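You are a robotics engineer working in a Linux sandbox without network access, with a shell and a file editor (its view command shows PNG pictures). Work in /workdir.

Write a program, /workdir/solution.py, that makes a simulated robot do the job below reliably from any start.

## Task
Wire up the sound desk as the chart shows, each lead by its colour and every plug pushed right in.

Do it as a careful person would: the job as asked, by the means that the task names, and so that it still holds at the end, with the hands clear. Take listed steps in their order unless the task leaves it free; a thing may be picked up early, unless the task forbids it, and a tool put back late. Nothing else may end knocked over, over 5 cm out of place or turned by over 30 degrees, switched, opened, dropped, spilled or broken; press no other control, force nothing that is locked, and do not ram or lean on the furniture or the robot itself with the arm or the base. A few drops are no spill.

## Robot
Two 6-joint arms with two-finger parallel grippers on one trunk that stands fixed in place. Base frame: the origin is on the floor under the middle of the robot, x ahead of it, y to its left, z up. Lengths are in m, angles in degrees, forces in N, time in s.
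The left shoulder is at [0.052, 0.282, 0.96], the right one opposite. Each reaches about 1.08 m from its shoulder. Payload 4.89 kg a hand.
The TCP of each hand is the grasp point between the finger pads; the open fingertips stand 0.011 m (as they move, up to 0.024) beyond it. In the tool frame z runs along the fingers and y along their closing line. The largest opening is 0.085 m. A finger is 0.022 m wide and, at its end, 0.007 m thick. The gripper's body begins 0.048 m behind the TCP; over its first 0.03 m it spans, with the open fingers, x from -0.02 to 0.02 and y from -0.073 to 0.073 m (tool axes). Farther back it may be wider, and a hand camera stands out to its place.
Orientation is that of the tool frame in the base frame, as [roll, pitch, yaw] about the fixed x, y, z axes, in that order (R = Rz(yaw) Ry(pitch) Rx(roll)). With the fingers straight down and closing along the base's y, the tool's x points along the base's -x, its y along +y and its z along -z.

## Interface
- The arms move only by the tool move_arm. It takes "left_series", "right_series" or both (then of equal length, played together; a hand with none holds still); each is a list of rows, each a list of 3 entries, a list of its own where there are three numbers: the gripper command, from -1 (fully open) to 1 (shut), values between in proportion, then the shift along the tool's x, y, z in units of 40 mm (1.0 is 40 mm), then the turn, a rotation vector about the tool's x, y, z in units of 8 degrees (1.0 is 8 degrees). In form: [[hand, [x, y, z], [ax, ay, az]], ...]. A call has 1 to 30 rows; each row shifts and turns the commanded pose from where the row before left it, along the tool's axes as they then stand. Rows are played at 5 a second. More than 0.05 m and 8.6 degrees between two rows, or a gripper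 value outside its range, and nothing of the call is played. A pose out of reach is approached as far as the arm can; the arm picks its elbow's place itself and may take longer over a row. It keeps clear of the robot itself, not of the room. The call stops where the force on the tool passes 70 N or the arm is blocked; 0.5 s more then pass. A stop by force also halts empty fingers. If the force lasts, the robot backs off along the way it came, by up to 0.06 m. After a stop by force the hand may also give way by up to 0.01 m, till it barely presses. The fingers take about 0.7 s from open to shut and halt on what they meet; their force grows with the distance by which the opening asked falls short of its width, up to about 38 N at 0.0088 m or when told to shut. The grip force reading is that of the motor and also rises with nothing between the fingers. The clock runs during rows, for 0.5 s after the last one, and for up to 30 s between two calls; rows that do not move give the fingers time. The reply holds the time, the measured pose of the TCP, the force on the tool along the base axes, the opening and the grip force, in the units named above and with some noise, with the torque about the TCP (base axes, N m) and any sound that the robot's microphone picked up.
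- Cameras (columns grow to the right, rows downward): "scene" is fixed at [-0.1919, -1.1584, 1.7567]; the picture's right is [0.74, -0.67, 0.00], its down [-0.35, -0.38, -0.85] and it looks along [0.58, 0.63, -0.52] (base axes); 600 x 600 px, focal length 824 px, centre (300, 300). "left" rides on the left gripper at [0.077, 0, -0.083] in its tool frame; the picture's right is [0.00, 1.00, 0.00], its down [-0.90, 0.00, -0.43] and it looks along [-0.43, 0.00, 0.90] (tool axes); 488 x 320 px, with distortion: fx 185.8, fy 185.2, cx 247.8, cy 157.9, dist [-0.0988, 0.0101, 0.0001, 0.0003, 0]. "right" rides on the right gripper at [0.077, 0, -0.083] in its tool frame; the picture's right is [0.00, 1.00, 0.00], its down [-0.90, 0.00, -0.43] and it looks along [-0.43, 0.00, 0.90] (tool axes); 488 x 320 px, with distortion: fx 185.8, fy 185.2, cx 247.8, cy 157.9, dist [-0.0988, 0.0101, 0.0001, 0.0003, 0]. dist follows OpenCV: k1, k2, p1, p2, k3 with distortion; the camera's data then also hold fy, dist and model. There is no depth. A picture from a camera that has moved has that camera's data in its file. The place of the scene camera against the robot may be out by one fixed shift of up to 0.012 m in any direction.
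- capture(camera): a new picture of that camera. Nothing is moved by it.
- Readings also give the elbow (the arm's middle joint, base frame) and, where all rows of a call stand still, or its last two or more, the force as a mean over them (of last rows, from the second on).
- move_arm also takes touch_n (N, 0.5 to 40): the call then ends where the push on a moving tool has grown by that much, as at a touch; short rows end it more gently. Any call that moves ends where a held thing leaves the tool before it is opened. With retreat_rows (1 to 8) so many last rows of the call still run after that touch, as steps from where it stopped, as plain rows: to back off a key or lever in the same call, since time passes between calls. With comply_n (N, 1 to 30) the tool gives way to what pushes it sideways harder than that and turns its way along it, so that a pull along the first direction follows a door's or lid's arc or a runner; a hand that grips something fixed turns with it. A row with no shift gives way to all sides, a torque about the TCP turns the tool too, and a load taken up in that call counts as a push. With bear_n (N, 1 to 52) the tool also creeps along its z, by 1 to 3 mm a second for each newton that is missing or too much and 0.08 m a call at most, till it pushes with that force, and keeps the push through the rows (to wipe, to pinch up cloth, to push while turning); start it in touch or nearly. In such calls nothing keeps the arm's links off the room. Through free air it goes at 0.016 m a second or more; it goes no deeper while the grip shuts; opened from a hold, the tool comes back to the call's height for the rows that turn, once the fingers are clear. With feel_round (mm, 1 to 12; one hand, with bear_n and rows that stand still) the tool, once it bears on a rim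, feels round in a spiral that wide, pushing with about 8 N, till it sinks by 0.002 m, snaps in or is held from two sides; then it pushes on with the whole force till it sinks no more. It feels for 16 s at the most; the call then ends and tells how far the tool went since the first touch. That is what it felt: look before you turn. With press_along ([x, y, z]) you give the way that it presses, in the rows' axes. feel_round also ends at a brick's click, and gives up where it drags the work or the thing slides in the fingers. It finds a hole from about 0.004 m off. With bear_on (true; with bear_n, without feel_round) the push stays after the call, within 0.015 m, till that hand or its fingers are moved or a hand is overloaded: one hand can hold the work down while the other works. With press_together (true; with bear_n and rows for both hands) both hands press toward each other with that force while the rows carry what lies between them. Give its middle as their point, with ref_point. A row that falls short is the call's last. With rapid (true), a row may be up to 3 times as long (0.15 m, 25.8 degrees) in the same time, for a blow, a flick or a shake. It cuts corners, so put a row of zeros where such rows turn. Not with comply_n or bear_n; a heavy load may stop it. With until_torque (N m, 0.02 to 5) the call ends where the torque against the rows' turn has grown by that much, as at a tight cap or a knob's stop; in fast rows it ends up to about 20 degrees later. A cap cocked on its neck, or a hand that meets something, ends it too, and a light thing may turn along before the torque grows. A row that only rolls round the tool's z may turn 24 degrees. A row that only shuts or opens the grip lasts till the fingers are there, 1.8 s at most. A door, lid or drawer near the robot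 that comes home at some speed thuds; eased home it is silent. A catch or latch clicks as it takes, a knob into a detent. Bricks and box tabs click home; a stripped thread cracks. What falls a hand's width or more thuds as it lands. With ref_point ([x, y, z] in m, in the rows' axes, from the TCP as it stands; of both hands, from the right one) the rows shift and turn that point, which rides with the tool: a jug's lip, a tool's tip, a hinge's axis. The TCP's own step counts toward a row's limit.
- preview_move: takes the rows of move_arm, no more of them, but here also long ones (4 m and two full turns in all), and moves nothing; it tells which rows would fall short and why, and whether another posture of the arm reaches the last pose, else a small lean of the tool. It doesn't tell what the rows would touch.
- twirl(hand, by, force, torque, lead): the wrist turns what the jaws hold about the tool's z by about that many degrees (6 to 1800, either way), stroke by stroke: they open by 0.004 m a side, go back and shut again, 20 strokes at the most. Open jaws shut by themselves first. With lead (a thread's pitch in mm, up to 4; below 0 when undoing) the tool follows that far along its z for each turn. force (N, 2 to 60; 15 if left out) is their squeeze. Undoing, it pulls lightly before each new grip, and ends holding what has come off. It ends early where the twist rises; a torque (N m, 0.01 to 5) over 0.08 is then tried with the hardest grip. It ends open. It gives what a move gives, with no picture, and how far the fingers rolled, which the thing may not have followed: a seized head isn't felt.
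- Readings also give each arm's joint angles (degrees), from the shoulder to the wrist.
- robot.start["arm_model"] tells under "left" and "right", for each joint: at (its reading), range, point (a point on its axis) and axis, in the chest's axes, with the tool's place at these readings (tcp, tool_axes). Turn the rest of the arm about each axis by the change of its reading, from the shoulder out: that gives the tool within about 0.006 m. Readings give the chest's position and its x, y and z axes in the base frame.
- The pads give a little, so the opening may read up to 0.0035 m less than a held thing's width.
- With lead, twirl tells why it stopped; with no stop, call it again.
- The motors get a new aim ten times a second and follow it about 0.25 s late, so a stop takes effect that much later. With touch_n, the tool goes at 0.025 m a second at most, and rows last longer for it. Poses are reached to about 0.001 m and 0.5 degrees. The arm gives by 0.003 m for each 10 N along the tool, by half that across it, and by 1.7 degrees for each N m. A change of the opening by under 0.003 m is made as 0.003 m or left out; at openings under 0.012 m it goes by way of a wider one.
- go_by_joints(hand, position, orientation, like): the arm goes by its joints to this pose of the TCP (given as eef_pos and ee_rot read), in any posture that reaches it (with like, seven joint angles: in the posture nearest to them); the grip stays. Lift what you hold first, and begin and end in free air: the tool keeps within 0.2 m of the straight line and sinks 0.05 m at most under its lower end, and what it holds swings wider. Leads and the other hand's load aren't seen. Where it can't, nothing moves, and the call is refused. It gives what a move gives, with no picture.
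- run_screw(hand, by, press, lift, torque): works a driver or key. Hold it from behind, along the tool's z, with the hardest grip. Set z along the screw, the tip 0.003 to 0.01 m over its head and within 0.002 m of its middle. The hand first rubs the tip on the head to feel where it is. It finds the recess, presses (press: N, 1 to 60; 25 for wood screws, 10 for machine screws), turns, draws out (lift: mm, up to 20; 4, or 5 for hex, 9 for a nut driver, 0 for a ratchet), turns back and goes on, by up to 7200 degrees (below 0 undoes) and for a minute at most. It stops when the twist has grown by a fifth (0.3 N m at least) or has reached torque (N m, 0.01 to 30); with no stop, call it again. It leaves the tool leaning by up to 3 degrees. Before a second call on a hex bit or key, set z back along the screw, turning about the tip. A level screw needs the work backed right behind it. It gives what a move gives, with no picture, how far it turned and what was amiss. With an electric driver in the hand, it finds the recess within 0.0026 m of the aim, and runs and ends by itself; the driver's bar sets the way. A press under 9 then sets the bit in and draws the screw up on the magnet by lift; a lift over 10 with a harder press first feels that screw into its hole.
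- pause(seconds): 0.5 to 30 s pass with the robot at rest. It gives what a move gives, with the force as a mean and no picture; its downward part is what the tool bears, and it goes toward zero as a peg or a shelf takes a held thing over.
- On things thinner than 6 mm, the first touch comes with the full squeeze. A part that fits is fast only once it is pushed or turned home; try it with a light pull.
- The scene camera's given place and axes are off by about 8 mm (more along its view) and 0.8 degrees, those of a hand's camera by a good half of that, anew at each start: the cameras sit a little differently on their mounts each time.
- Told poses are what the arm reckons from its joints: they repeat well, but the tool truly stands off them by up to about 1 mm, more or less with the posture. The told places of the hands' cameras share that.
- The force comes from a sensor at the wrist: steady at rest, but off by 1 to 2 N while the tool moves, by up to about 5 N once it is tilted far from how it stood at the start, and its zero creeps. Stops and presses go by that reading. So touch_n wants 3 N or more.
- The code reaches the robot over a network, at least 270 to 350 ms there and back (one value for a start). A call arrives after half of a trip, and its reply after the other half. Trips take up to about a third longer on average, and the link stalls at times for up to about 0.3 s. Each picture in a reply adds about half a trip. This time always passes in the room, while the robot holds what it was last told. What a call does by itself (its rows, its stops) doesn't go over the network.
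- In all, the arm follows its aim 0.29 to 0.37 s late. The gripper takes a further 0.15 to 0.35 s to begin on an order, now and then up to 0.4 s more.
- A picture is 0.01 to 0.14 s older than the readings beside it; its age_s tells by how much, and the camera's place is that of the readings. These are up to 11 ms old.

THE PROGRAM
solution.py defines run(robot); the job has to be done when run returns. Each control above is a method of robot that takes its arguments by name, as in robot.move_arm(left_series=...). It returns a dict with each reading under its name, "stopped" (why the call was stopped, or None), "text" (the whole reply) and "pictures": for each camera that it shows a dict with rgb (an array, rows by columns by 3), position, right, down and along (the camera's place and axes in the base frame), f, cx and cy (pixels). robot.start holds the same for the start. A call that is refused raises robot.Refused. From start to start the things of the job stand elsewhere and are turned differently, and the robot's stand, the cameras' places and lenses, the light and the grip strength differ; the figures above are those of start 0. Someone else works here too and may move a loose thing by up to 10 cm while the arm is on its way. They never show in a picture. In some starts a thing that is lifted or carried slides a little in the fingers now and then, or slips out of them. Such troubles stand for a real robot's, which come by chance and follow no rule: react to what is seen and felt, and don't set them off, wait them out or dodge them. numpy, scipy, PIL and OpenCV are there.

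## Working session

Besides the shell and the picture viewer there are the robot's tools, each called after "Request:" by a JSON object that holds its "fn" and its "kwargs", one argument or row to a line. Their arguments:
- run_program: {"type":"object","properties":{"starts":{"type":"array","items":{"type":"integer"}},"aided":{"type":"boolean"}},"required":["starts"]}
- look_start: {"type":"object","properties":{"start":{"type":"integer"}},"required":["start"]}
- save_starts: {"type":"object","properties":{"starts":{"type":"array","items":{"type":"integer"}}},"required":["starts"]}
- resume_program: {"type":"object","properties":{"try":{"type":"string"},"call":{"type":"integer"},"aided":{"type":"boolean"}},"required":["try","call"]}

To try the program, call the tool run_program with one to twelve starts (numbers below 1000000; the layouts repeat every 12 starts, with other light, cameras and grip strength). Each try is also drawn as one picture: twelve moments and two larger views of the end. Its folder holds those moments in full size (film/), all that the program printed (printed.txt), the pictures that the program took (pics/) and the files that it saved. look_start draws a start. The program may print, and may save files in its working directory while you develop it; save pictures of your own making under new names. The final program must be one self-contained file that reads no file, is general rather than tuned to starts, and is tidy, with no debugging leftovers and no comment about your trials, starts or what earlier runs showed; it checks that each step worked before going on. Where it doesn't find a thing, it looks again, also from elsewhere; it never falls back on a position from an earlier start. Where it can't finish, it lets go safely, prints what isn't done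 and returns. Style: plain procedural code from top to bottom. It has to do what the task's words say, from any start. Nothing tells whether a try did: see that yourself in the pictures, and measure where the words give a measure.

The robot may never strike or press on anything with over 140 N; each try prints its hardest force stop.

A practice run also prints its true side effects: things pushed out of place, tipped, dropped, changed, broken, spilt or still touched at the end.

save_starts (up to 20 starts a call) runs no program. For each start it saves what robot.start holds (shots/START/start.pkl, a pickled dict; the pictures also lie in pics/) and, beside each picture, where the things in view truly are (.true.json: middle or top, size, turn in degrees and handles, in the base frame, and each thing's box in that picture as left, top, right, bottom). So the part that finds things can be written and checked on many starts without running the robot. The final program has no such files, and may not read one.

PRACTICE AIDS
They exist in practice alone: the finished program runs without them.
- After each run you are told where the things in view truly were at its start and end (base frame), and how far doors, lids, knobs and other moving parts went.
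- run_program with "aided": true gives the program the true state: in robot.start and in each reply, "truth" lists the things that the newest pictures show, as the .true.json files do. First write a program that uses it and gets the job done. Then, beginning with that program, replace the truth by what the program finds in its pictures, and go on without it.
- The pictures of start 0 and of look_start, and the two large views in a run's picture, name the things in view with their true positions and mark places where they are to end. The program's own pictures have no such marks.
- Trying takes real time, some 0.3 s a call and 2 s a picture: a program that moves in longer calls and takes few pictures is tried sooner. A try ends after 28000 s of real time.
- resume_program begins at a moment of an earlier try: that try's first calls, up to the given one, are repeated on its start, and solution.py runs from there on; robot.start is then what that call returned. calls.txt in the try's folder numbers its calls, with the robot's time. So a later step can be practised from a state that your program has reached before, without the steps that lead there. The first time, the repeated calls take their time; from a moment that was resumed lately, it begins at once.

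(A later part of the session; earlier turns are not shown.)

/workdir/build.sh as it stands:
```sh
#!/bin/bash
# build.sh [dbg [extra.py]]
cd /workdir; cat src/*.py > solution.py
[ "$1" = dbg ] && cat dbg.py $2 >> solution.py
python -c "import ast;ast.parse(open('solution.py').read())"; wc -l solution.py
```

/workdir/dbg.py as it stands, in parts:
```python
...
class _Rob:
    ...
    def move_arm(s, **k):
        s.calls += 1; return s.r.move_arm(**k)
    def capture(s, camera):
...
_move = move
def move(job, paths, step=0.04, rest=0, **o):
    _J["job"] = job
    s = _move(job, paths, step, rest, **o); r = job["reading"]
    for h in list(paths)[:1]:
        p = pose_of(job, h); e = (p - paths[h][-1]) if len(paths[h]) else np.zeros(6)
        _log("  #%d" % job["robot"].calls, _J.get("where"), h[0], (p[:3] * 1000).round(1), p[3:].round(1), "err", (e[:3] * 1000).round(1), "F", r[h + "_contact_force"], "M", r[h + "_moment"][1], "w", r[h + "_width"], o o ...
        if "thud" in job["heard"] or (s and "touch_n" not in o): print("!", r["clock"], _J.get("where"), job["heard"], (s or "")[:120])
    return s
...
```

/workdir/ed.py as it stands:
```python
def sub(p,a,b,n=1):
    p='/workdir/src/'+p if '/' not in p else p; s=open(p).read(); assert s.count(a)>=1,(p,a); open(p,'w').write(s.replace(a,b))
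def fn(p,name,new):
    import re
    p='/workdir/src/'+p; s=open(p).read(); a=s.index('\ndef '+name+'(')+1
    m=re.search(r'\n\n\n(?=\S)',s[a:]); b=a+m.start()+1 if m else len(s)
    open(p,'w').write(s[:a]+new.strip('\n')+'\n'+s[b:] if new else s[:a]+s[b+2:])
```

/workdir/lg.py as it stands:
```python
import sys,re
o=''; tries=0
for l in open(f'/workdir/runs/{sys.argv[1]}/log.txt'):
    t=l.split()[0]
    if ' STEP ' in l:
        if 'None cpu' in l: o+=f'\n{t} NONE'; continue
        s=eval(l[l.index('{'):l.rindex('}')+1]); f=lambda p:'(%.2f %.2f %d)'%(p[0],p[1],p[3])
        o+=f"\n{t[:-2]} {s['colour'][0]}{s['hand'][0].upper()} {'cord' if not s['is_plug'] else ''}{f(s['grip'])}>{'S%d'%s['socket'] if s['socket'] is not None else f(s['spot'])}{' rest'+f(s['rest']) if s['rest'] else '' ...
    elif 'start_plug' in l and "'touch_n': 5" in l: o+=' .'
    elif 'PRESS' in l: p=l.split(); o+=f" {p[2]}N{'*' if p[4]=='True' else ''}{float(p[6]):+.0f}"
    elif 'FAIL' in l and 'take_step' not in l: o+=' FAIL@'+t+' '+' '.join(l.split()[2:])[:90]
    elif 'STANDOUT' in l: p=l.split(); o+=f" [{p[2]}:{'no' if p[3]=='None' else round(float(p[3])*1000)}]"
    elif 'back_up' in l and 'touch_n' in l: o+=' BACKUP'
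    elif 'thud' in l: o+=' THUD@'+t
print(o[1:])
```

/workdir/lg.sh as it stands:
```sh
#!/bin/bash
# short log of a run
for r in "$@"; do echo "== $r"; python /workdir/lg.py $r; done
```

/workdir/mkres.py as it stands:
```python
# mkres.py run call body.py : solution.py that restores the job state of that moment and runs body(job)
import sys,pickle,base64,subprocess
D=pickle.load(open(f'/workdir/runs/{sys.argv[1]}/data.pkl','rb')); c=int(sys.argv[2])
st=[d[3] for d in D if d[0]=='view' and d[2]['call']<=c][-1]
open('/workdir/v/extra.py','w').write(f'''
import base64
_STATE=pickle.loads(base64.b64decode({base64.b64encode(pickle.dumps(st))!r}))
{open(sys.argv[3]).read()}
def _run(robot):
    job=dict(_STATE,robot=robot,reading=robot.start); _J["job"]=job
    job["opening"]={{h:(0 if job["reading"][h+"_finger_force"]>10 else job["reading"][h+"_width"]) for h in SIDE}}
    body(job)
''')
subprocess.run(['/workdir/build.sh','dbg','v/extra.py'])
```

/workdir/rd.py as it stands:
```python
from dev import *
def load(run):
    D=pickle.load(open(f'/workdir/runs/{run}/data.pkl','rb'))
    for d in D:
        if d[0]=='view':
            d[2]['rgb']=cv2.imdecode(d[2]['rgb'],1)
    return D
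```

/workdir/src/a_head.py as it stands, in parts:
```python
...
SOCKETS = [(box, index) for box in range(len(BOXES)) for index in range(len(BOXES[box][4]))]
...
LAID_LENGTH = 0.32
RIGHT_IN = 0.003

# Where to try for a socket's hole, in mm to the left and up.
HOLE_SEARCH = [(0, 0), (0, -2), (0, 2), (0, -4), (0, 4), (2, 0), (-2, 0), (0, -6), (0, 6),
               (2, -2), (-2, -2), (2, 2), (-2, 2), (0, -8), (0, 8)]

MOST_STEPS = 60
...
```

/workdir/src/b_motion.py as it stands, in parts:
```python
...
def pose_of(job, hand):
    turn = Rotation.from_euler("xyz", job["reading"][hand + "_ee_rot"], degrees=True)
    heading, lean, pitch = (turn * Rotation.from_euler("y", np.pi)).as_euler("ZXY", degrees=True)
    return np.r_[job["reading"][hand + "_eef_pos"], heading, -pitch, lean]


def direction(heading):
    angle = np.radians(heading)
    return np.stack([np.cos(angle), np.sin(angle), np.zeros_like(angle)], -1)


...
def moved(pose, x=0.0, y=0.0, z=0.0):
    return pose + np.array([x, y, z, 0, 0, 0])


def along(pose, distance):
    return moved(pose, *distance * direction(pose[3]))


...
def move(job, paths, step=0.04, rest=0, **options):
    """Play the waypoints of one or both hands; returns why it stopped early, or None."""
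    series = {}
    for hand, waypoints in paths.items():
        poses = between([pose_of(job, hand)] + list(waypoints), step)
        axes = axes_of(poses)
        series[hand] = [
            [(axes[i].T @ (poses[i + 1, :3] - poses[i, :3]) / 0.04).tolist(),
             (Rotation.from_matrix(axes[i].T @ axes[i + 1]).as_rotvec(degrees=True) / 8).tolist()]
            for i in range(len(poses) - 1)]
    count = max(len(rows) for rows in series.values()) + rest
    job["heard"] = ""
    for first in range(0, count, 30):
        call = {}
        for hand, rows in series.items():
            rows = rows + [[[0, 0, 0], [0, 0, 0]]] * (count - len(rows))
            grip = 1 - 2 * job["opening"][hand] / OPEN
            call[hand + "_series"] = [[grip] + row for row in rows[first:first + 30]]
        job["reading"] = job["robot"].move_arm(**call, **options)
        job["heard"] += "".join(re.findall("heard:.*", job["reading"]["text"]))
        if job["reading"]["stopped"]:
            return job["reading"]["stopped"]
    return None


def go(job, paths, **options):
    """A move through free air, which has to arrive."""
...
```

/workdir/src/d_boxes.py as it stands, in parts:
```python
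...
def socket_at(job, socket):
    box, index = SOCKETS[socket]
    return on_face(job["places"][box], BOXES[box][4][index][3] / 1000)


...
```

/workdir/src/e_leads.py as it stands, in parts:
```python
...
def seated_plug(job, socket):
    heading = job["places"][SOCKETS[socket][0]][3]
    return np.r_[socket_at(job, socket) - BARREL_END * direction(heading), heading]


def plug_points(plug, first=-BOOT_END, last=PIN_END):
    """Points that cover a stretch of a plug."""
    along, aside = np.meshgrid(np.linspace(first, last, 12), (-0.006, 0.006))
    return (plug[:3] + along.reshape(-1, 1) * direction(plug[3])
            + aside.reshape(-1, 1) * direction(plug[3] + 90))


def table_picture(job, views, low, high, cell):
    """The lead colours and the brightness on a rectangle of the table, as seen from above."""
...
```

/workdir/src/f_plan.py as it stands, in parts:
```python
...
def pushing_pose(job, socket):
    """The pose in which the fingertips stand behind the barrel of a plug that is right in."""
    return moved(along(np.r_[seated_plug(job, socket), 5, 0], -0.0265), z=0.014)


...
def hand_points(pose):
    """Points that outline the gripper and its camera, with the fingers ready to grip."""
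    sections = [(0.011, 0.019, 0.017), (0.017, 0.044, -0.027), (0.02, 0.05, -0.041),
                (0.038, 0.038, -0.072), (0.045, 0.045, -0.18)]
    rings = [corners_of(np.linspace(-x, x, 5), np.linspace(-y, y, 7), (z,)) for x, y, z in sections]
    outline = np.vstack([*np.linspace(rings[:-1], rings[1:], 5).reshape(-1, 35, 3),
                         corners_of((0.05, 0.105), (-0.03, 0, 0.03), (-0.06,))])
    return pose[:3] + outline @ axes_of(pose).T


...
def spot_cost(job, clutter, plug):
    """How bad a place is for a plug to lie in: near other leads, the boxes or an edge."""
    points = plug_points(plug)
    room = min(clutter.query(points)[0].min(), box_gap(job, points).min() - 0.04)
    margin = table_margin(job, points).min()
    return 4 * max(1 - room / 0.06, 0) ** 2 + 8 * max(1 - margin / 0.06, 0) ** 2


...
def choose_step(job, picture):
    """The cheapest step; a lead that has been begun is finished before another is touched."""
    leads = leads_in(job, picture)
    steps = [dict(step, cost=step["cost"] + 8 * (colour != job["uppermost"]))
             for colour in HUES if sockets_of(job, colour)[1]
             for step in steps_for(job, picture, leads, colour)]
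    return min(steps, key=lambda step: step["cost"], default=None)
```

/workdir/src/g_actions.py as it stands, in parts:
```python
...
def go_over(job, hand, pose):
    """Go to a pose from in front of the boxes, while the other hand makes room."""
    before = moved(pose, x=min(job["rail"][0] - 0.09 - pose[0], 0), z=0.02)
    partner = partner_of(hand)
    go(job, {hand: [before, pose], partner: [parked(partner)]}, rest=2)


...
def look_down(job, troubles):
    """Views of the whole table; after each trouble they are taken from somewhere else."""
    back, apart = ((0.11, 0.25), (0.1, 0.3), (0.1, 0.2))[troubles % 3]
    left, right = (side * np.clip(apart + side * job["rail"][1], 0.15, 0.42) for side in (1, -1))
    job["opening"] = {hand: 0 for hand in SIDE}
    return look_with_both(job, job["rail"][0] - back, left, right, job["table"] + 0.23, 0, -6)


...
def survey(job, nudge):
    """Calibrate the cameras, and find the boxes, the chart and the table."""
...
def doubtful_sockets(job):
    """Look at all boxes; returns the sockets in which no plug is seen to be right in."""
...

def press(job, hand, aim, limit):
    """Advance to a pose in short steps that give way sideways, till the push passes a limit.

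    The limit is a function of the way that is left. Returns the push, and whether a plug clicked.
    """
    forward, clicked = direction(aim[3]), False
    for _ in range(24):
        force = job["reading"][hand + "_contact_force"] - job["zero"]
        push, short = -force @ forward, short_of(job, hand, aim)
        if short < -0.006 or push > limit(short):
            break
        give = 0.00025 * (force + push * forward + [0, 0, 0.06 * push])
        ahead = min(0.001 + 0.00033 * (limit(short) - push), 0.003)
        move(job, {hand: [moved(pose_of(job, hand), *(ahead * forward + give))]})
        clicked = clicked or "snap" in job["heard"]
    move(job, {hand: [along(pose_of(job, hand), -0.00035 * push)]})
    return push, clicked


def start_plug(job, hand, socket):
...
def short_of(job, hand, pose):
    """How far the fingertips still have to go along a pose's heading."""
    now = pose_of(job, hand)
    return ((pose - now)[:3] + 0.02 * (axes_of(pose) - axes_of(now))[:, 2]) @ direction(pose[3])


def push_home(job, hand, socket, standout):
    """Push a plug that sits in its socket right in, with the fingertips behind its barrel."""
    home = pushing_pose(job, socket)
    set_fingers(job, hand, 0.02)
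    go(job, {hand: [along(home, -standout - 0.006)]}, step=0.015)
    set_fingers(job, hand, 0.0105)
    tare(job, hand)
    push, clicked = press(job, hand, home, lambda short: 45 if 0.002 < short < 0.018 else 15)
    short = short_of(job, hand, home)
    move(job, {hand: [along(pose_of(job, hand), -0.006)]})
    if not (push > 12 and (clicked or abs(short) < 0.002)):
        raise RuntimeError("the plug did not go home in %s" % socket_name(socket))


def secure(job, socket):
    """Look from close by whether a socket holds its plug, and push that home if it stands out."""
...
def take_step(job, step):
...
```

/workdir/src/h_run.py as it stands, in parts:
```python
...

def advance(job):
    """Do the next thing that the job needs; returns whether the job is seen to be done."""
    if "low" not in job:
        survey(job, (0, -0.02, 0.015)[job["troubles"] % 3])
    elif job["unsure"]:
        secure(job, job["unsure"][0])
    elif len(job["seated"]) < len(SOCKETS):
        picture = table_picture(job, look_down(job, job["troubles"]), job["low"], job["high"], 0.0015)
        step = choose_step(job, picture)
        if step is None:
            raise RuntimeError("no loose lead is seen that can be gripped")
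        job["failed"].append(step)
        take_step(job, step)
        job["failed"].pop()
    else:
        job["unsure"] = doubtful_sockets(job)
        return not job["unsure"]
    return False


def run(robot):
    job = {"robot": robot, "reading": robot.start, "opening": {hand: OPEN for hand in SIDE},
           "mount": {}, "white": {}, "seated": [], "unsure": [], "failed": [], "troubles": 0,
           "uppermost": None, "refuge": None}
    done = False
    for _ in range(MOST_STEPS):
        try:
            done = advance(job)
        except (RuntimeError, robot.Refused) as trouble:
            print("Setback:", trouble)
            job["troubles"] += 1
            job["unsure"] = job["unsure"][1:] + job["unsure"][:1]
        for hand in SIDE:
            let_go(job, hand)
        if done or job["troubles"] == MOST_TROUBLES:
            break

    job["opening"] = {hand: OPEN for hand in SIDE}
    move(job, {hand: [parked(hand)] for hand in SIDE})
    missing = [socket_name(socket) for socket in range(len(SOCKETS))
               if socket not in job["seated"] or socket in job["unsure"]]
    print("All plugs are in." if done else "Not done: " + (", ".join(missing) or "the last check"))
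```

```bash
cd /workdir
python - <<'E'
from ed import *
sub('/workdir/lg.py',''''start_plug' in l and "'touch_n': 5" in l: o+=' .\'''',''''start_plug' in l and '(' not in l[:40] and 'stopped in' in l: o+='.\'''')
sub('/workdir/lg.py',"'back_up' in l and 'touch_n' in l: o+=' BACKUP'","'back_up' in l: o+='B'")
E
./lg.sh 020_start13 020_start15 020_start16 020_start17 020_start18 020_start23
```

```text
== 020_start13
38 rR (0.61 0.02 84)>S5 rest(0.69 -0.32 -120) c8.3. 10N-1 12N-2 16N*+0
139 rR (0.66 -0.30 -90)>S7 c0.1.. 9N-0 13N-2 15N*+1
211 gL (0.65 0.01 -99)>S3 rest(0.69 0.32 120) c8.6. 11N-1 13N-1 19N*+1
312 gL (0.66 0.29 90)>S1 c0.1. 9N-1 14N-1 19N*+0
382 yR (0.79 -0.44 -89)>(0.65 0.00 90) rest(0.65 -0.38 -90) c11.2
437 yL (0.65 0.00 88)>S2 rest(0.69 0.36 120) c0.7. 8N-0 12N-1 16N*+2
537 yL (0.68 0.32 68)>S0 c0.1. 10N-1 13N-2 16N*+0
604 bL (0.82 0.34 91)>(0.65 0.00 -90) rest(0.65 0.38 90) c15.1
660 bR (0.65 0.00 -90)>S4 rest(0.69 -0.28 -120) c0.7. 10N-1 12N-1 18N*+0
758 bR (0.67 -0.27 -89)>S6 c0.1. 9N-0 12N-1 17N*+2
826 pL (0.77 0.31 84)>(0.65 0.05 -90) rest(0.65 0.43 90) c15.0
882 pR (0.65 0.05 -89)>S8 rest(0.69 -0.47 -120) c0.7.. 9N+0 13N-1 15N*+2
981 pR (0.69 -0.43 -66)>S9 c0.2.. 9N-0 15N-2 29N*+2 [0:-2] [1:3] [2:0] [3:-2] [4:2] [5:3] [6:1] [7:2] [8:3] [9:0]
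== 020_start15
38 gL (0.63 0.06 -92)>S3 rest(0.69 0.42 120) c8.5.. 10N-1 12N-1 17N*-1
139 gL (0.66 0.40 91)>S1 c0.2. 10N-0 12N-1 17N*-0
208 rL (0.71 -0.02 105)>S5 rest(0.69 -0.22 -120) c9.3. 9N-0 13N-1 16N*+1
308 rR (0.66 -0.21 -93)>S7 c0.0. 8N-2 12N-2 17N*+1
374 bL (0.85 0.51 81)>S4 rest(0.69 -0.18 -120) c10.7. 9N-0 13N-1 19N*+1
476 bR (0.68 -0.17 -87)>S6 c0.0.. 9N-0 13N-1 17N*+1
545 pL (0.78 0.54 82)>(0.65 -0.10 -90) rest(0.65 0.28 90) c11.0
601 pR (0.64 0.26 86)>S8 rest(0.69 -0.37 -120) c0.6... 12N+9 15N+9 12N+4 11N-1 20N*+1
716 pR (0.67 -0.35 -84)>S9 c0.1B 22N+1B. 8N-1 12N-1 15N*+1
802 yR (0.88 -0.35 -74)>(0.65 0.10 90) rest(0.65 -0.28 -90) c13.0
856 yL (0.64 -0.27 -87)>S2 rest(0.69 0.46 120) c0.6.. 10N-0 12N-1 15N*+1
961 yL (0.67 0.44 88)>S0 c0.2. 9N-1 13N-2 17N*-1 [0:0] [1:0] [2:0] [3:0] [4:1] [5:0] [6:0] [7:0] [8:0] [9:0]
== 020_start16
37 rR (0.63 -0.43 -90)>S5 rest(0.69 -0.37 -120) c8.4.. 11N+8 15N+8 11N+0 17N*+1
137 rR (0.68 -0.35 -85)>S7 c0.1.. 9N+6 12N-0 19N*+2
208 gL (0.68 -0.04 -90)>S3 rest(0.69 0.27 120) c9.0.. 9N-0 11N-2 17N*+0
304 gL (0.65 0.24 91)>S1 c0.0. 8N-1 11N-2 19N*+0
370 pL (0.77 0.30 92)>(0.65 -0.05 -90) rest(0.65 0.33 90) c11.1
425 pR (0.65 -0.05 -89)>S8 rest(0.69 -0.52 -120) c0.7.. 9N+7 13N+2 16N*+2
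524 pR (0.69 -0.48 -71)>S9 c0.3. 8N-1 12N-2 18N*+1
588 bL (0.83 0.34 87)>(0.65 -0.05 -90) rest(0.65 0.33 90) c12.4
642 bR (0.65 -0.05 -89)>S6 rest(0.67 0.11 125) c1.5. 10N-0 13N-1 15N*+0
735 bL (0.65 0.10 97)>S4 c0.1.. 9N-1 12N-1 16N*+1
803 yR (0.90 -0.55 -75)>(0.65 -0.05 90) rest(0.65 -0.43 -90) c12.4
857 yL (0.65 -0.05 89)>S2 rest(0.69 0.31 120) c0.7.. 9N-0 13N-0 18N*+2
953 yL (0.67 0.29 87)>S0 c0.1.. 10N-1 12N-2 17N*+0 [0:2] [1:-1] [2:0] [3:0] [4:0] [5:-1] [6:1] [7:0] [8:0] [9:1]
== 020_start17
37 rR (0.62 -0.44 -103)>S5 rest(0.69 -0.32 -120) c8.4.. 9N-0 12N-1 17N*+1
134 rR (0.67 -0.31 -90)>S7 c0.1. 9N-1 12N-2 18N*+0
205 gL (0.65 0.01 -95)>S3 rest(0.69 0.32 120) c8.7.. 9N-1 11N-1 17N*+1
307 gL (0.66 0.30 90)>S1 c0.1. 9N-1 11N-2 19N*+0
376 pL (0.75 0.39 96)>(0.65 0.00 -90) rest(0.65 0.38 90) c10.8
432 pR (0.65 0.00 -88)>S8 rest(0.69 -0.47 -120) c0.7.. 9N-0 13N-1 18N*+2
532 pR (0.68 -0.43 -73)>S9 c0.2.. 10N-0 12N-2 47N+4 FAIL@599.2 push_home the plug did not go home in SPEAKER INPUT [9:-1] 18N+0
629 yR (0.80 -0.46 -92)>(0.65 0.00 90) rest(0.65 -0.38 -90) c11.8
684 yL (0.65 0.01 90)>S2 rest(0.69 0.36 120) c0.7.. 8N-0 13N-2 18N*+1
783 yL (0.68 0.32 73)>S0 c0.1B 21N+1B.. 9N-0 14N-2 20N*+2
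873 bL (0.81 0.45 93)>(0.65 0.00 -90) rest(0.65 0.38 90) c12.8
927 bR (0.65 0.00 -88)>S6 rest(0.67 0.16 125) c2.2. 10N-1 11N-1 17N*+2
1022 bL (0.65 0.14 94)>S4 c0.1. 9N-0 15N-1 19N*+1 [0:1] [1:0] [2:1] [3:-1] [4:0] [5:0] [6:1] [7:1] [8:1] [9:0]
== 020_start18
38 gL (0.64 -0.04 -93)>S3 rest(0.67 0.30 125) c8.6. 9N-0 12N-1 17N*-0
140 gL (0.63 0.29 100)>S1 c0.1. 9N-1 12N-1 17N*-0
214 rR (0.73 -0.04 92)>S5 rest(0.77 -0.35 -105) c9.8. 10N-1 14N-2 19N*+1
314 rR (0.73 -0.31 -62)>S7 c1.6. 8N-0 12N-2 15N*+1
384 yR (0.70 -0.31 -77)>(0.65 0.15 90) rest(0.65 -0.23 -90) c10.5
438 yL (0.63 -0.21 -91)>S2 rest(0.67 0.34 125) c0.5.. 9N-0 12N-1 16N*-1
545 yL (0.64 0.34 96)>S0 c0.1. 9N-1 12N-2 19N*+0
618 bL (0.83 0.41 89)>(0.65 0.00 -90) rest(0.65 0.38 90) c12.7
673 bR (0.65 -0.00 -89)>S4 rest(0.69 -0.28 -120) c0.7. 10N-0 13N-1 16N*+2
771 bR (0.67 -0.27 -89)>S6 c0.1.. 8N-0 12N-1 16N*+1
840 pL (0.74 0.35 92)>(0.65 0.00 -90) rest(0.65 0.38 90) c15.9
896 pR (0.65 -0.00 -88)>S8 rest(0.69 -0.47 -120) c0.7. 10N-0 12N-1 19N*+2
996 pR (0.68 -0.43 -69)>S9 c0.2B 19N+4B. 11N-0 11N-1 20N*+2 [0:1] [1:0] [2:1] [3:0] [4:0] [5:1] [6:1] [7:1] [8:1] [9:1]
== 020_start23
38 gL (0.62 -0.14 -101)>S3 rest(0.69 0.22 120) c8.4.. 9N-0 12N-1 16N*+0
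144 gL (0.66 0.20 89)>S1 c0.0.. 9N-1 15N-1 18N*-0
219 rR (0.69 -0.46 -91)>S5 rest(0.69 -0.42 -120) c9.1.. 10N-0 11N-1 48N*+3
324 rR (0.66 -0.41 -98)>S7 c0.2.. 10N+8 16N+8 12N+0 17N*+1
406 yR (0.80 -0.58 -84)>S2 rest(0.67 0.24 125) c10.3. 9N-0 15N-1 17N*+1
514 yL (0.65 0.24 90)>S0 c0.0B 20N-0B. 10N-0 13N-1 18N*+0
614 pL (0.77 0.34 87)>(0.65 -0.10 -90) rest(0.65 0.28 90) c11.1
670 pR (0.65 0.26 81)>S8 rest(0.69 -0.57 -120) c0.7.. 11N-0 11N+0 15N*+2
779 pR (0.67 -0.55 -86)>S9 c0.3. 10N-1 13N-2 16N*+1
850 bL (0.80 0.22 91)>(0.65 -0.10 -90) rest(0.65 0.28 90) c16.5
907 bR (0.65 -0.10 -88)>S4 rest(0.77 -0.41 -105) c2.2. 9N-0 11N-1 16N*+2
1008 bR cord(0.70 -0.27 -70)>(0.78 -0.29 -110) c8.9
1035 bR (0.75 -0.40 -79)>S6 c1.6.... 9N+11 12N+11 14N+10 13N+7 11N-0 19N*+2 [0:-2] [1:-2] [2:0] [3:3] [4:0] [5:0] [6:1] [7:1] [8:2] [9:-1]
```

```bash
cd /workdir && awk '($1>=575 && $1<=628)' runs/020_start17/log.txt | cut -c1-150 | grep -v "fit 0\|let_go"; grep BOX runs/020_start17/log.txt | cut -c1-70
```

```text
 575.1   #302 press r [ 832.5 -263.3  792.9] [ 0.5  8.1 -0.1] err [ 3.  -0.2 -0.1] F [1.9, 0.5, -2.1] M -0.04 w 0.0136   
 575.1 PRESS 10 N False short -0.0
 576.3   #303 press r [ 832.7 -263.2  793.1] [ 0.4  7.9 -0.2] err [-2.8 -0.   0.7] F [-7.3, 0.2, 1.1] M 0.04 w 0.0136   
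 577.4   #304 press r [ 833.7 -263.1  793.2] [ 0.3  7.7 -0.2] err [-1.1  0.  -0.3] F [-8.7, -0.9, 1.0] M 0.06 w 0.0136   
 578.6   #305 press r [ 834.6 -263.2  793.5] [ 0.4  7.5 -0.2] err [-0.7  0.1 -0.1] F [-11.8, -0.3, 0.1] M 0.11 w 0.0136   
 579.8   #306 press r [ 834.5 -263.1  793.1] [ 0.4  7.9 -0.2] err [ 4.2  0.1 -0.4] F [0.2, 0.4, -2.3] M 0.12 w 0.0136   
 579.8 PRESS 12 N False short -2.0
 581.7   #307 push_home r [ 834.5 -263.2  794.4] [ 0.4  7.9 -0.2] err [0. 0. 0.] F [-0.1, -0.1, -0.4] M -0.04 w 0.0196   
 583.1   #308 push_home r [ 808.3 -263.2  786.5] [0.4 5.3 0.2] err [-0.5  0.4 -0.6] F [0.2, 0.4, 0.3] M 0.03 w 0.0196   
 585.0   #309 push_home r [ 808.4 -263.1  786.7] [0.4 5.2 0.2] err [0. 0. 0.] F [0.2, 0.6, 0.2] M 0.02 w 0.0108   
 586.2   #310 press r [ 811.1 -263.5  787. ] [0.4 5.2 0.2] err [-0.3 -0.4  0.3] F [-0.5, 0.7, 0.3] M -0.06 w 0.0108   
 587.4   #311 press r [ 812.8 -263.4  786.6] [0.4 5.1 0.2] err [-1.3  0.1 -0.4] F [-3.7, 0.9, 0.7] M 0.05 w 0.0108   
 588.6   #312 press r [ 813.2 -263.2  786.5] [0.4 4.6 0.2] err [-2.6  0.1 -0.3] F [-14.3, -0.5, 3.2] M 0.17 w 0.0108   
 589.8   #313 press r [ 814.1 -263.3  786.2] [0.4 4.1 0.1] err [-2.1  0.1 -1.3] F [-20.5, 0.6, 2.8] M 0.27 w 0.0108   
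 590.9   #314 press r [ 820.2 -263.3  786.8] [0.4 4.6 0.1] err [ 3.1 -0.1 -0.4] F [-10.9, -0.1, -0.6] M -0.02 w 0.0108   
 592.1   #315 press r [ 821.  -263.2  786.7] [0.3 5.  0.1] err [-2.2  0.2 -0.1] F [-18.1, -1.1, 0.3] M -0.26 w 0.0108   
 593.3   #316 press r [ 821.5 -263.3  786.8] [0.4 5.1 0.1] err [-2.5  0.3 -0.2] F [-26.5, 0.0, 1.8] M -0.51 w 0.0108   
 594.4   #317 press r [ 821.8 -263.2  787.6] [0.4 4.9 0.1] err [-2.7  0.2 -0. ] F [-34.7, -1.1, 2.6] M -0.41 w 0.0108   
 595.6   #318 press r [ 822.  -263.   788.3] [0.4 4.7 0.1] err [-2.8  0.5 -0.4] F [-44.6, -1.4, 3.9] M -0.45 w 0.0108   
 596.7   #319 press r [ 822.9 -263.2  790.3] [0.4 4.4 0.1] err [-0.2  0.2  0.4] F [-46.9, -1.2, 4.1] M -0.31 w 0.0108   
 598.0   #320 press r [ 820.6 -265.1  792.2] [0.4 5.1 0.1] err [14.2 -1.8  1.9] F [0.5, 0.7, -0.2] M 0.07 w 0.0108  heard: snap 
 598.0 PRESS 47 N False short 4.2
 599.2   #321 push_home r [ 814.2 -264.7  792.3] [0.4 5.1 0.1] err [-0.4  0.4  0.1] F [0.2, 0.2, -0.4] M 0.04 w 0.0108   
 599.2 FAIL push_home the plug did not go home in SPEAKER INPUT
 599.2 FAIL take_step the plug did not go home in SPEAKER INPUT
 604.9   #324 look_at_box r [ 780.9 -238.2  854. ] [-0.  19.9  0.2] err [-0.4 -0.1 -0.1] F [0.2, 0.5, 0.6] M 0.05 w 0.0851   
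 607.2   #326 look_at_box r [ 781.6 -287.6  854.2] [ 0.  20.2 -0.2] err [0.3 0.5 0.1] F [0.1, 0.9, 0.0] M 0.02 w 0.0851   
 607.2 BOX 4 [ 864.649 -264.438  774.366    1.208    0.401] cpu 0.7
 607.2 STANDOUT 9 -0.001
 610.6   #328 secure r [ 818.  -266.2  818.5] [1.3 5.  0. ] err [-0.2 -0.8  0.1] F [-0.2, -0.6, -0.1] M -0.06 w 0.0299   
 612.6   #329 push_home r [ 818.  -266.2  818.6] [1.3 5.  0. ] err [0. 0. 0.] F [-0.2, -0.3, 0.3] M -0.04 w 0.02   
 614.2   #330 push_home r [ 818.1 -265.2  787.9] [1.3 4.9 0. ] err [-0.1  0.2 -0.5] F [0.1, 0.2, 0.0] M 0.01 w 0.02   
 616.2   #331 push_home r [ 818.2 -265.2  788.2] [1.3 5.  0. ] err [0. 0. 0.] F [-0.1, 0.1, 0.1] M -0.01 w 0.0099   
 617.3   #332 press r [ 820.7 -265.4  787.8] [1.3 4.9 0. ] err [-0.5 -0.3 -0.4] F [-0.4, 0.2, 0.2] M -0.06 w 0.0099   
 618.5   #333 press r [ 822.8 -265.1  787.7] [ 1.3  4.8 -0.1] err [-0.9  0.2 -0.1] F [-4.3, -0.8, -0.1] M -0.07 w 0.0099   
 619.7   #334 press r [ 823.5 -264.8  788. ] [1.3 4.6 0. ] err [-2.3  0.4  0.3] F [-11.9, 1.1, -0.2] M -0.03 w 0.0099   
 620.9   #335 press r [ 824.  -263.8  788. ] [1.3 4.6 0. ] err [-1.6  0.6 -0.1] F [-18.6, 2.2, 2.1] M -0.13 w 0.0099   
 622.0   #336 press r [ 822.8 -264.8  788.1] [ 1.3  5.  -0. ] err [ 5.3 -0.9  0.1] F [-0.2, 1.6, 0.3] M -0.06 w 0.0103   
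 622.0 PRESS 18 N False short 0.3
 623.2   #337 push_home r [ 816.9 -265.2  788.1] [ 1.3  5.  -0.1] err [ 0.1 -0.3  0. ] F [0.5, 0.1, 0.2] M 0.07 w 0.0099   
  45.9 BOX 2 [865.855  18.851 773.638   0.379   0.534] cpu 1.0
 144.1 BOX 3 [ 865.701 -147.318  773.3      0.349    0.268] cpu 1.3
 214.1 BOX 2 [866.134  19.487 772.762   0.418   0.151] cpu 1.3
 315.0 BOX 1 [865.082 152.992 773.329   0.973   0.76 ] cpu 0.5
 439.9 BOX 3 [ 866.311 -146.961  774.064    0.553    0.534] cpu 1.3
 540.3 BOX 4 [ 866.31  -263.128  773.109    0.436    0.538] cpu 0.9
 607.2 BOX 4 [ 864.649 -264.438  774.366    1.208    0.401] cpu 0.7
 691.8 BOX 2 [865.995  19.915 773.598   0.034  -0.019] cpu 0.7
 790.3 BOX 0 [853.41  233.181 773.729   1.354  -0.162] cpu 0.9
 811.9 BOX 0 [866.471 235.002 772.584   0.049  -0.026] cpu 0.8
 934.8 BOX 3 [ 866.995 -147.438  773.34    -0.355   -0.335] cpu 1.0
1029.7 BOX 2 [865.784  19.819 773.476   1.005   0.452] cpu 0.5
```

```bash
cd /workdir && cat > x1.py <<'E'
def body(job):
    h="right"; job["opening"][h]=0.0105
    y=socket_at(job,9)[1]; print(job["places"][4])
    go_over(job,h,np.array([0.79,y,0.83,0,5,0]))
    for tilt,z in ((5,.787),(8,.787),(12,.787),(16,.787),(5,.793),(8,.793),(12,.793),(2,.797),(2,.803),(0,.81)):
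        p=np.array([0.805,y,z,0,tilt,0]); go(job,{h:[p]}); go(job,{h:[p]})
        s=move(job,{h:[along(p,0.05)]},step=0.002,touch_n=3)
        print(tilt,z,(pose_of(job,h)[:3]*1000).round(1),bool(s))
        go(job,{h:[p]})
E
python mkres.py 020_start17 24 x1.py
```

```text
1330 solution.py
```

Request:
{"fn": "resume_program", "kwargs": {
  "try": "020_start17",
  "call": 24
}}

```text
start 17: the program ran to its end; ended at 133 s after 41 calls; force stops 0; side effects: none; picture: runs/021_start17/film.png
truly, at the start (base frame, m): yellow lead middle [0.806, -0.271, 0.743]; yellow plug middle [0.815, -0.078, 0.747], turned -2.0 degrees; yellow plug middle [0.795, -0.464, 0.747], turned 176.0 degrees; green lead middle [0.667, 0.199, 0.743]; green plug middle [0.688, 0.39, 0.747], turned -3.0 degrees; green plug middle [0.646, 0.007, 0.747], turned 133.0 degrees; blue lead middle [0.82, 0.265, 0.743]; blue plug middle [0.808, 0.458, 0.747], turned -177.0 degrees; blue plug middle [0.833, 0.073, 0.747], turned 4.0 degrees; red lead middle [0.66, -0.257, 0.743]; red plug middle [0.702, -0.068, 0.747], turned -12.0 degrees; red plug middle [0.615, -0.444, 0.747], turned 166.0 degrees; purple lead middle [0.773, 0.207, 0.743]; purple plug middle [0.75, 0.398, 0.747], turned 7.0 degrees; purple plug middle [0.794, 0.015, 0.747], turned -174.0 degrees; studio speaker middle [0.92, -0.263, 0.808], turned -90.0 degrees
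truly, at the end (base frame, m): yellow lead middle [0.806, -0.271, 0.743]; yellow plug middle [0.815, -0.078, 0.747], turned -2.0 degrees; yellow plug middle [0.795, -0.464, 0.747], turned 176.0 degrees; green lead middle [0.667, 0.199, 0.743]; green plug middle [0.688, 0.39, 0.747], turned -3.0 degrees; green plug middle [0.646, 0.007, 0.747], turned 133.0 degrees; blue lead middle [0.82, 0.265, 0.743]; blue plug middle [0.808, 0.458, 0.747], turned -177.0 degrees; blue plug middle [0.833, 0.073, 0.747], turned 4.0 degrees; red lead middle [0.66, -0.257, 0.743]; red plug middle [0.702, -0.068, 0.747], turned -12.0 degrees; red plug middle [0.615, -0.444, 0.747], turned 166.0 degrees; purple lead middle [0.773, 0.207, 0.743]; purple plug middle [0.75, 0.398, 0.747], turned 7.0 degrees; purple plug middle [0.794, 0.015, 0.747], turned -174.0 degrees; studio speaker middle [0.921, -0.263, 0.808], turned -90.0 degrees
[ 0.867 -0.263  0.773  0.276  0.383]
5 0.787 [ 819.8 -263.3  786.2] True
8 0.787 [ 839.3 -262.2  787.1] True
12 0.787 [ 849.4 -263.3  786.7] True
16 0.787 [ 848.8 -263.8  785.1] True
5 0.793 [ 852.7 -262.6  792.3] True
8 0.793 [ 851.7 -263.3  792.8] True
12 0.793 [ 850.4 -263.7  792.6] True
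2 0.797 [ 849.  -263.1  798.5] True
2 0.803 [ 849.3 -263.1  802.4] True
0 0.81 [ 847.1 -263.5  809.7] True
seated 0 steps 0 clock 132.8
```

```bash
cd /workdir
python - <<'E'
from ed import *
sub('f_plan.py','np.r_[seated_plug(job, socket), 5, 0], -0.0265)','np.r_[seated_plug(job, socket), 10, 0], -0.0292)')
sub('f_plan.py','(0.038, 0.038, -0.072), (0.045, 0.045, -0.18)]','(0.05, 0.04, -0.08), (0.05, 0.045, -0.18)]')
sub('f_plan.py','''    points = plug_points(plug)
    room''','''    points = plug_points(plug, -0.06)
    room''')
fn('g_actions.py','press','''
def press(job, hand, aim, limit):
    """Advance to a pose in short steps that give way sideways, till the push passes a limit.

    The limit is a function of the way that is left. Returns the push, and whether a plug clicked.
    """
    forward, clicks = direction(aim[3]), job["clicks"]
    for _ in range(24):
        force = job["reading"][hand + "_contact_force"] - job["zero"]
        push, short = -force @ forward, short_of(job, hand, aim)
        spare = (SEATING_PUSH if job["clicks"] > clicks else limit(short)) - push
        if short < -0.006 or spare < 0:
            break
        ahead = min(0.001 + 0.00033 * spare, 0.003) * forward
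        give = 0.00025 * (force + push * forward + [0, 0, 0.06 * push])
        move(job, {hand: [moved(pose_of(job, hand), *(ahead + give))]})
    move(job, {hand: [along(pose_of(job, hand), -0.00035 * push)]})
    return push, job["clicks"] > clicks
''')
sub('g_actions.py','''    push, clicked = press(job, hand, home, lambda short: 45 if 0.002 < short < 0.018 else 15)
''','''    push, clicked = press(job, hand, home,
                          lambda short: DETENT_PUSH if 0.002 < short < 0.018 else SEATING_PUSH)
''')
sub('b_motion.py','''    job["heard"] = ""
''','')
sub('b_motion.py','''        job["heard"] += "".join(re.findall("heard:.*", job["reading"]["text"]))
''','''        job["clicks"] += len(re.findall("heard:.*snap", job["reading"]["text"]))
''')
sub('a_head.py','''RIGHT_IN = 0.003
''','''RIGHT_IN = 0.003

# Pushes in N: the most that a socket's detent may take, and the one that seats a plug.
DETENT_PUSH = 45
SEATING_PUSH = 15
''')
sub('h_run.py','"uppermost": None, "refuge": None}','"clicks": 0, "uppermost": None, "refuge": None, "checked": False}')
fn('h_run.py','advance','''
def advance(job):
    """Do the next thing that the job needs."""
    if "low" not in job:
        survey(job, (0, -0.02, 0.015)[job["troubles"] % 3])
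    elif job["unsure"]:
        secure(job, job["unsure"][0])
    elif len(job["seated"]) < len(SOCKETS):
        views = look_down(job, job["troubles"])
        step = choose_step(job, table_picture(job, views, job["low"], job["high"], 0.0015))
        if step is None:
            raise RuntimeError("no loose lead is seen that can be gripped")
        job["checked"] = False
        job["failed"].append(step)
        take_step(job, step)
        job["failed"].pop()
    else:
        job["unsure"] = doubtful_sockets(job)
        job["checked"] = True
''')
sub('h_run.py','''    done = False
''','')
sub('h_run.py','done = advance(job)','advance(job)')
sub('h_run.py','''        if done or job''','''        done = job["checked"] and not job["unsure"] and len(job["seated"]) == len(SOCKETS)
        if done or job''')
sub('/workdir/dbg.py','''    s = _move(job, paths, step, rest, **o); r = job["reading"]
''','''    _J["heard"] = ""; s = _move(job, paths, step, rest, **o); r = job["reading"]; job["heard"] = _J["heard"]
''')
sub('/workdir/dbg.py','''s.calls += 1; return s.r.move_arm(**k)''','''s.calls += 1; r = s.r.move_arm(**k); _J["heard"] = _J.get("heard", "") + "".join(re.findall("heard:.*", r["text"])); return r''')
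sub('/workdir/mkres.py','job=dict(_STATE,robot','job=dict(_STATE,clicks=0,robot')
E
./build.sh dbg; cat > t21.py <<'E'
from rd import *
import sys
f=lambda p:'(%.2f %.2f %d)'%(p[0],p[1],p[3])
def d_(s): return s and f"{s['colour'][0]}{s['hand'][0].upper()} {f(s['grip'])}>{'S%d'%s['socket'] if s['socket'] is not None else f(s['spot'])}{' rest'+f(s['rest']) if s['rest'] is not None else ''} c{s['cost']:.1f}"
for run in sys.argv[1:]:
    D=load(run); print('==',run)
    for i,d in enumerate(D):
        if d[0]=='step':
            job=dict(d[3]); s=choose_step(job,table_picture(job,[D[i-2][2],D[i-1][2]],job['low'],job['high'],0.0015))
            a,b=d_(d[2]),d_(s)
            if a is None or b is None or a.split(' c')[0]!=b.split(' c')[0]: print(a,' => ',b)
E
python t21.py 015_start21 020_start23 020_start17 020_start18 020_start16 020_start15
```

```text
1317 solution.py
== 015_start21
yR (0.84 -0.50 -83)>(0.65 0.00 90) rest(0.65 -0.38 -90) c11.7  =>  yR (0.84 -0.50 -83)>(0.65 0.05 90) rest(0.65 -0.33 -90) c11.9
None  =>  None
bL (0.82 0.35 84)>(0.65 0.00 -90) rest(0.65 0.38 90) c15.9  =>  bL (0.82 0.35 84)>S6 rest(0.77 0.20 105) c15.2
bR (0.70 -0.17 -67)>(0.78 -0.19 -110) c8.8  =>  bR (0.71 -0.19 -69)>(0.77 -0.21 -110) c8.9
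bL (0.79 -0.11 18)>(0.71 -0.18 -130) c9.3  =>  bL (0.79 -0.11 18)>(0.68 -0.21 -130) c9.3
== 020_start23
gL (0.62 -0.14 -101)>S3 rest(0.69 0.22 120) c8.4  =>  gL (0.62 -0.14 -101)>S3 rest(0.67 0.20 125) c8.6
rR (0.69 -0.46 -91)>S5 rest(0.69 -0.42 -120) c9.1  =>  rR (0.69 -0.46 -91)>S5 rest(0.67 -0.41 -125) c9.2
pL (0.77 0.34 87)>(0.65 -0.10 -90) rest(0.65 0.28 90) c11.1  =>  pL (0.77 0.34 87)>(0.65 0.00 -90) rest(0.65 0.38 90) c11.2
bL (0.80 0.22 91)>(0.65 -0.10 -90) rest(0.65 0.28 90) c16.5  =>  bL (0.80 0.22 91)>(0.65 0.00 -90) rest(0.65 0.38 90) c16.8
== 020_start17
gL (0.65 0.02 -95)>S3 rest(0.69 0.32 120) c8.7  =>  gL (0.65 0.02 -95)>S3 rest(0.67 0.30 125) c8.7
yR (0.80 -0.46 -92)>(0.65 0.00 90) rest(0.65 -0.38 -90) c11.8  =>  bL (0.81 0.45 92)>S6 rest(0.77 0.20 105) c11.8
bL (0.81 0.45 93)>(0.65 0.00 -90) rest(0.65 0.38 90) c12.9  =>  bL (0.81 0.45 93)>S6 rest(0.77 0.20 105) c12.3
bR (0.65 0.00 -88)>S6 rest(0.67 0.16 125) c2.2  =>  bR (0.65 0.00 -88)>S4 rest(0.77 -0.31 -105) c2.4
== 020_start18
yR (0.70 -0.31 -77)>(0.65 0.15 90) rest(0.65 -0.23 -90) c10.5  =>  yR (0.70 -0.31 -77)>(0.65 0.05 90) rest(0.65 -0.33 -90) c11.0
== 020_start16
gL (0.68 -0.04 -90)>S3 rest(0.69 0.27 120) c9.0  =>  gL (0.68 -0.04 -90)>S3 rest(0.67 0.25 125) c9.1
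pL (0.77 0.30 92)>(0.65 -0.05 -90) rest(0.65 0.33 90) c11.1  =>  pL (0.77 0.30 92)>(0.65 0.00 -90) rest(0.65 0.38 90) c11.2
bL (0.83 0.34 87)>(0.65 -0.05 -90) rest(0.65 0.33 90) c12.4  =>  yR (0.90 -0.55 -76)>(0.65 -0.05 90) rest(0.65 -0.43 -90) c12.5
bR (0.65 -0.05 -89)>S6 rest(0.67 0.11 125) c1.5  =>  bR (0.65 -0.05 -89)>S4 rest(0.77 -0.36 -105) c2.3
yR (0.90 -0.55 -75)>(0.65 -0.05 90) rest(0.65 -0.43 -90) c12.4  =>  yR (0.90 -0.55 -75)>(0.65 0.15 90) rest(0.65 -0.23 -90) c12.7
== 020_start15
gL (0.63 0.05 -92)>S3 rest(0.69 0.42 120) c8.5  =>  gL (0.63 0.05 -92)>S3 rest(0.67 0.40 125) c8.6
```

```bash
cd /workdir && python - <<'E'
from ed import *
sub('f_plan.py','plug_points(plug, -0.06)','plug_points(plug)')
E
./build.sh dbg; python t21.py 020_start17 020_start23
```

```text
1317 solution.py
== 020_start17
yR (0.80 -0.46 -92)>(0.65 0.00 90) rest(0.65 -0.38 -90) c11.8  =>  bL (0.81 0.45 92)>S6 rest(0.77 0.20 105) c10.9
bL (0.81 0.45 93)>(0.65 0.00 -90) rest(0.65 0.38 90) c12.9  =>  bL (0.81 0.45 93)>S6 rest(0.67 0.16 125) c11.8
bR (0.65 0.00 -88)>S6 rest(0.67 0.16 125) c2.2  =>  bL (0.64 0.36 90)>S6 rest(0.67 0.16 125) c2.0
== 020_start23
```

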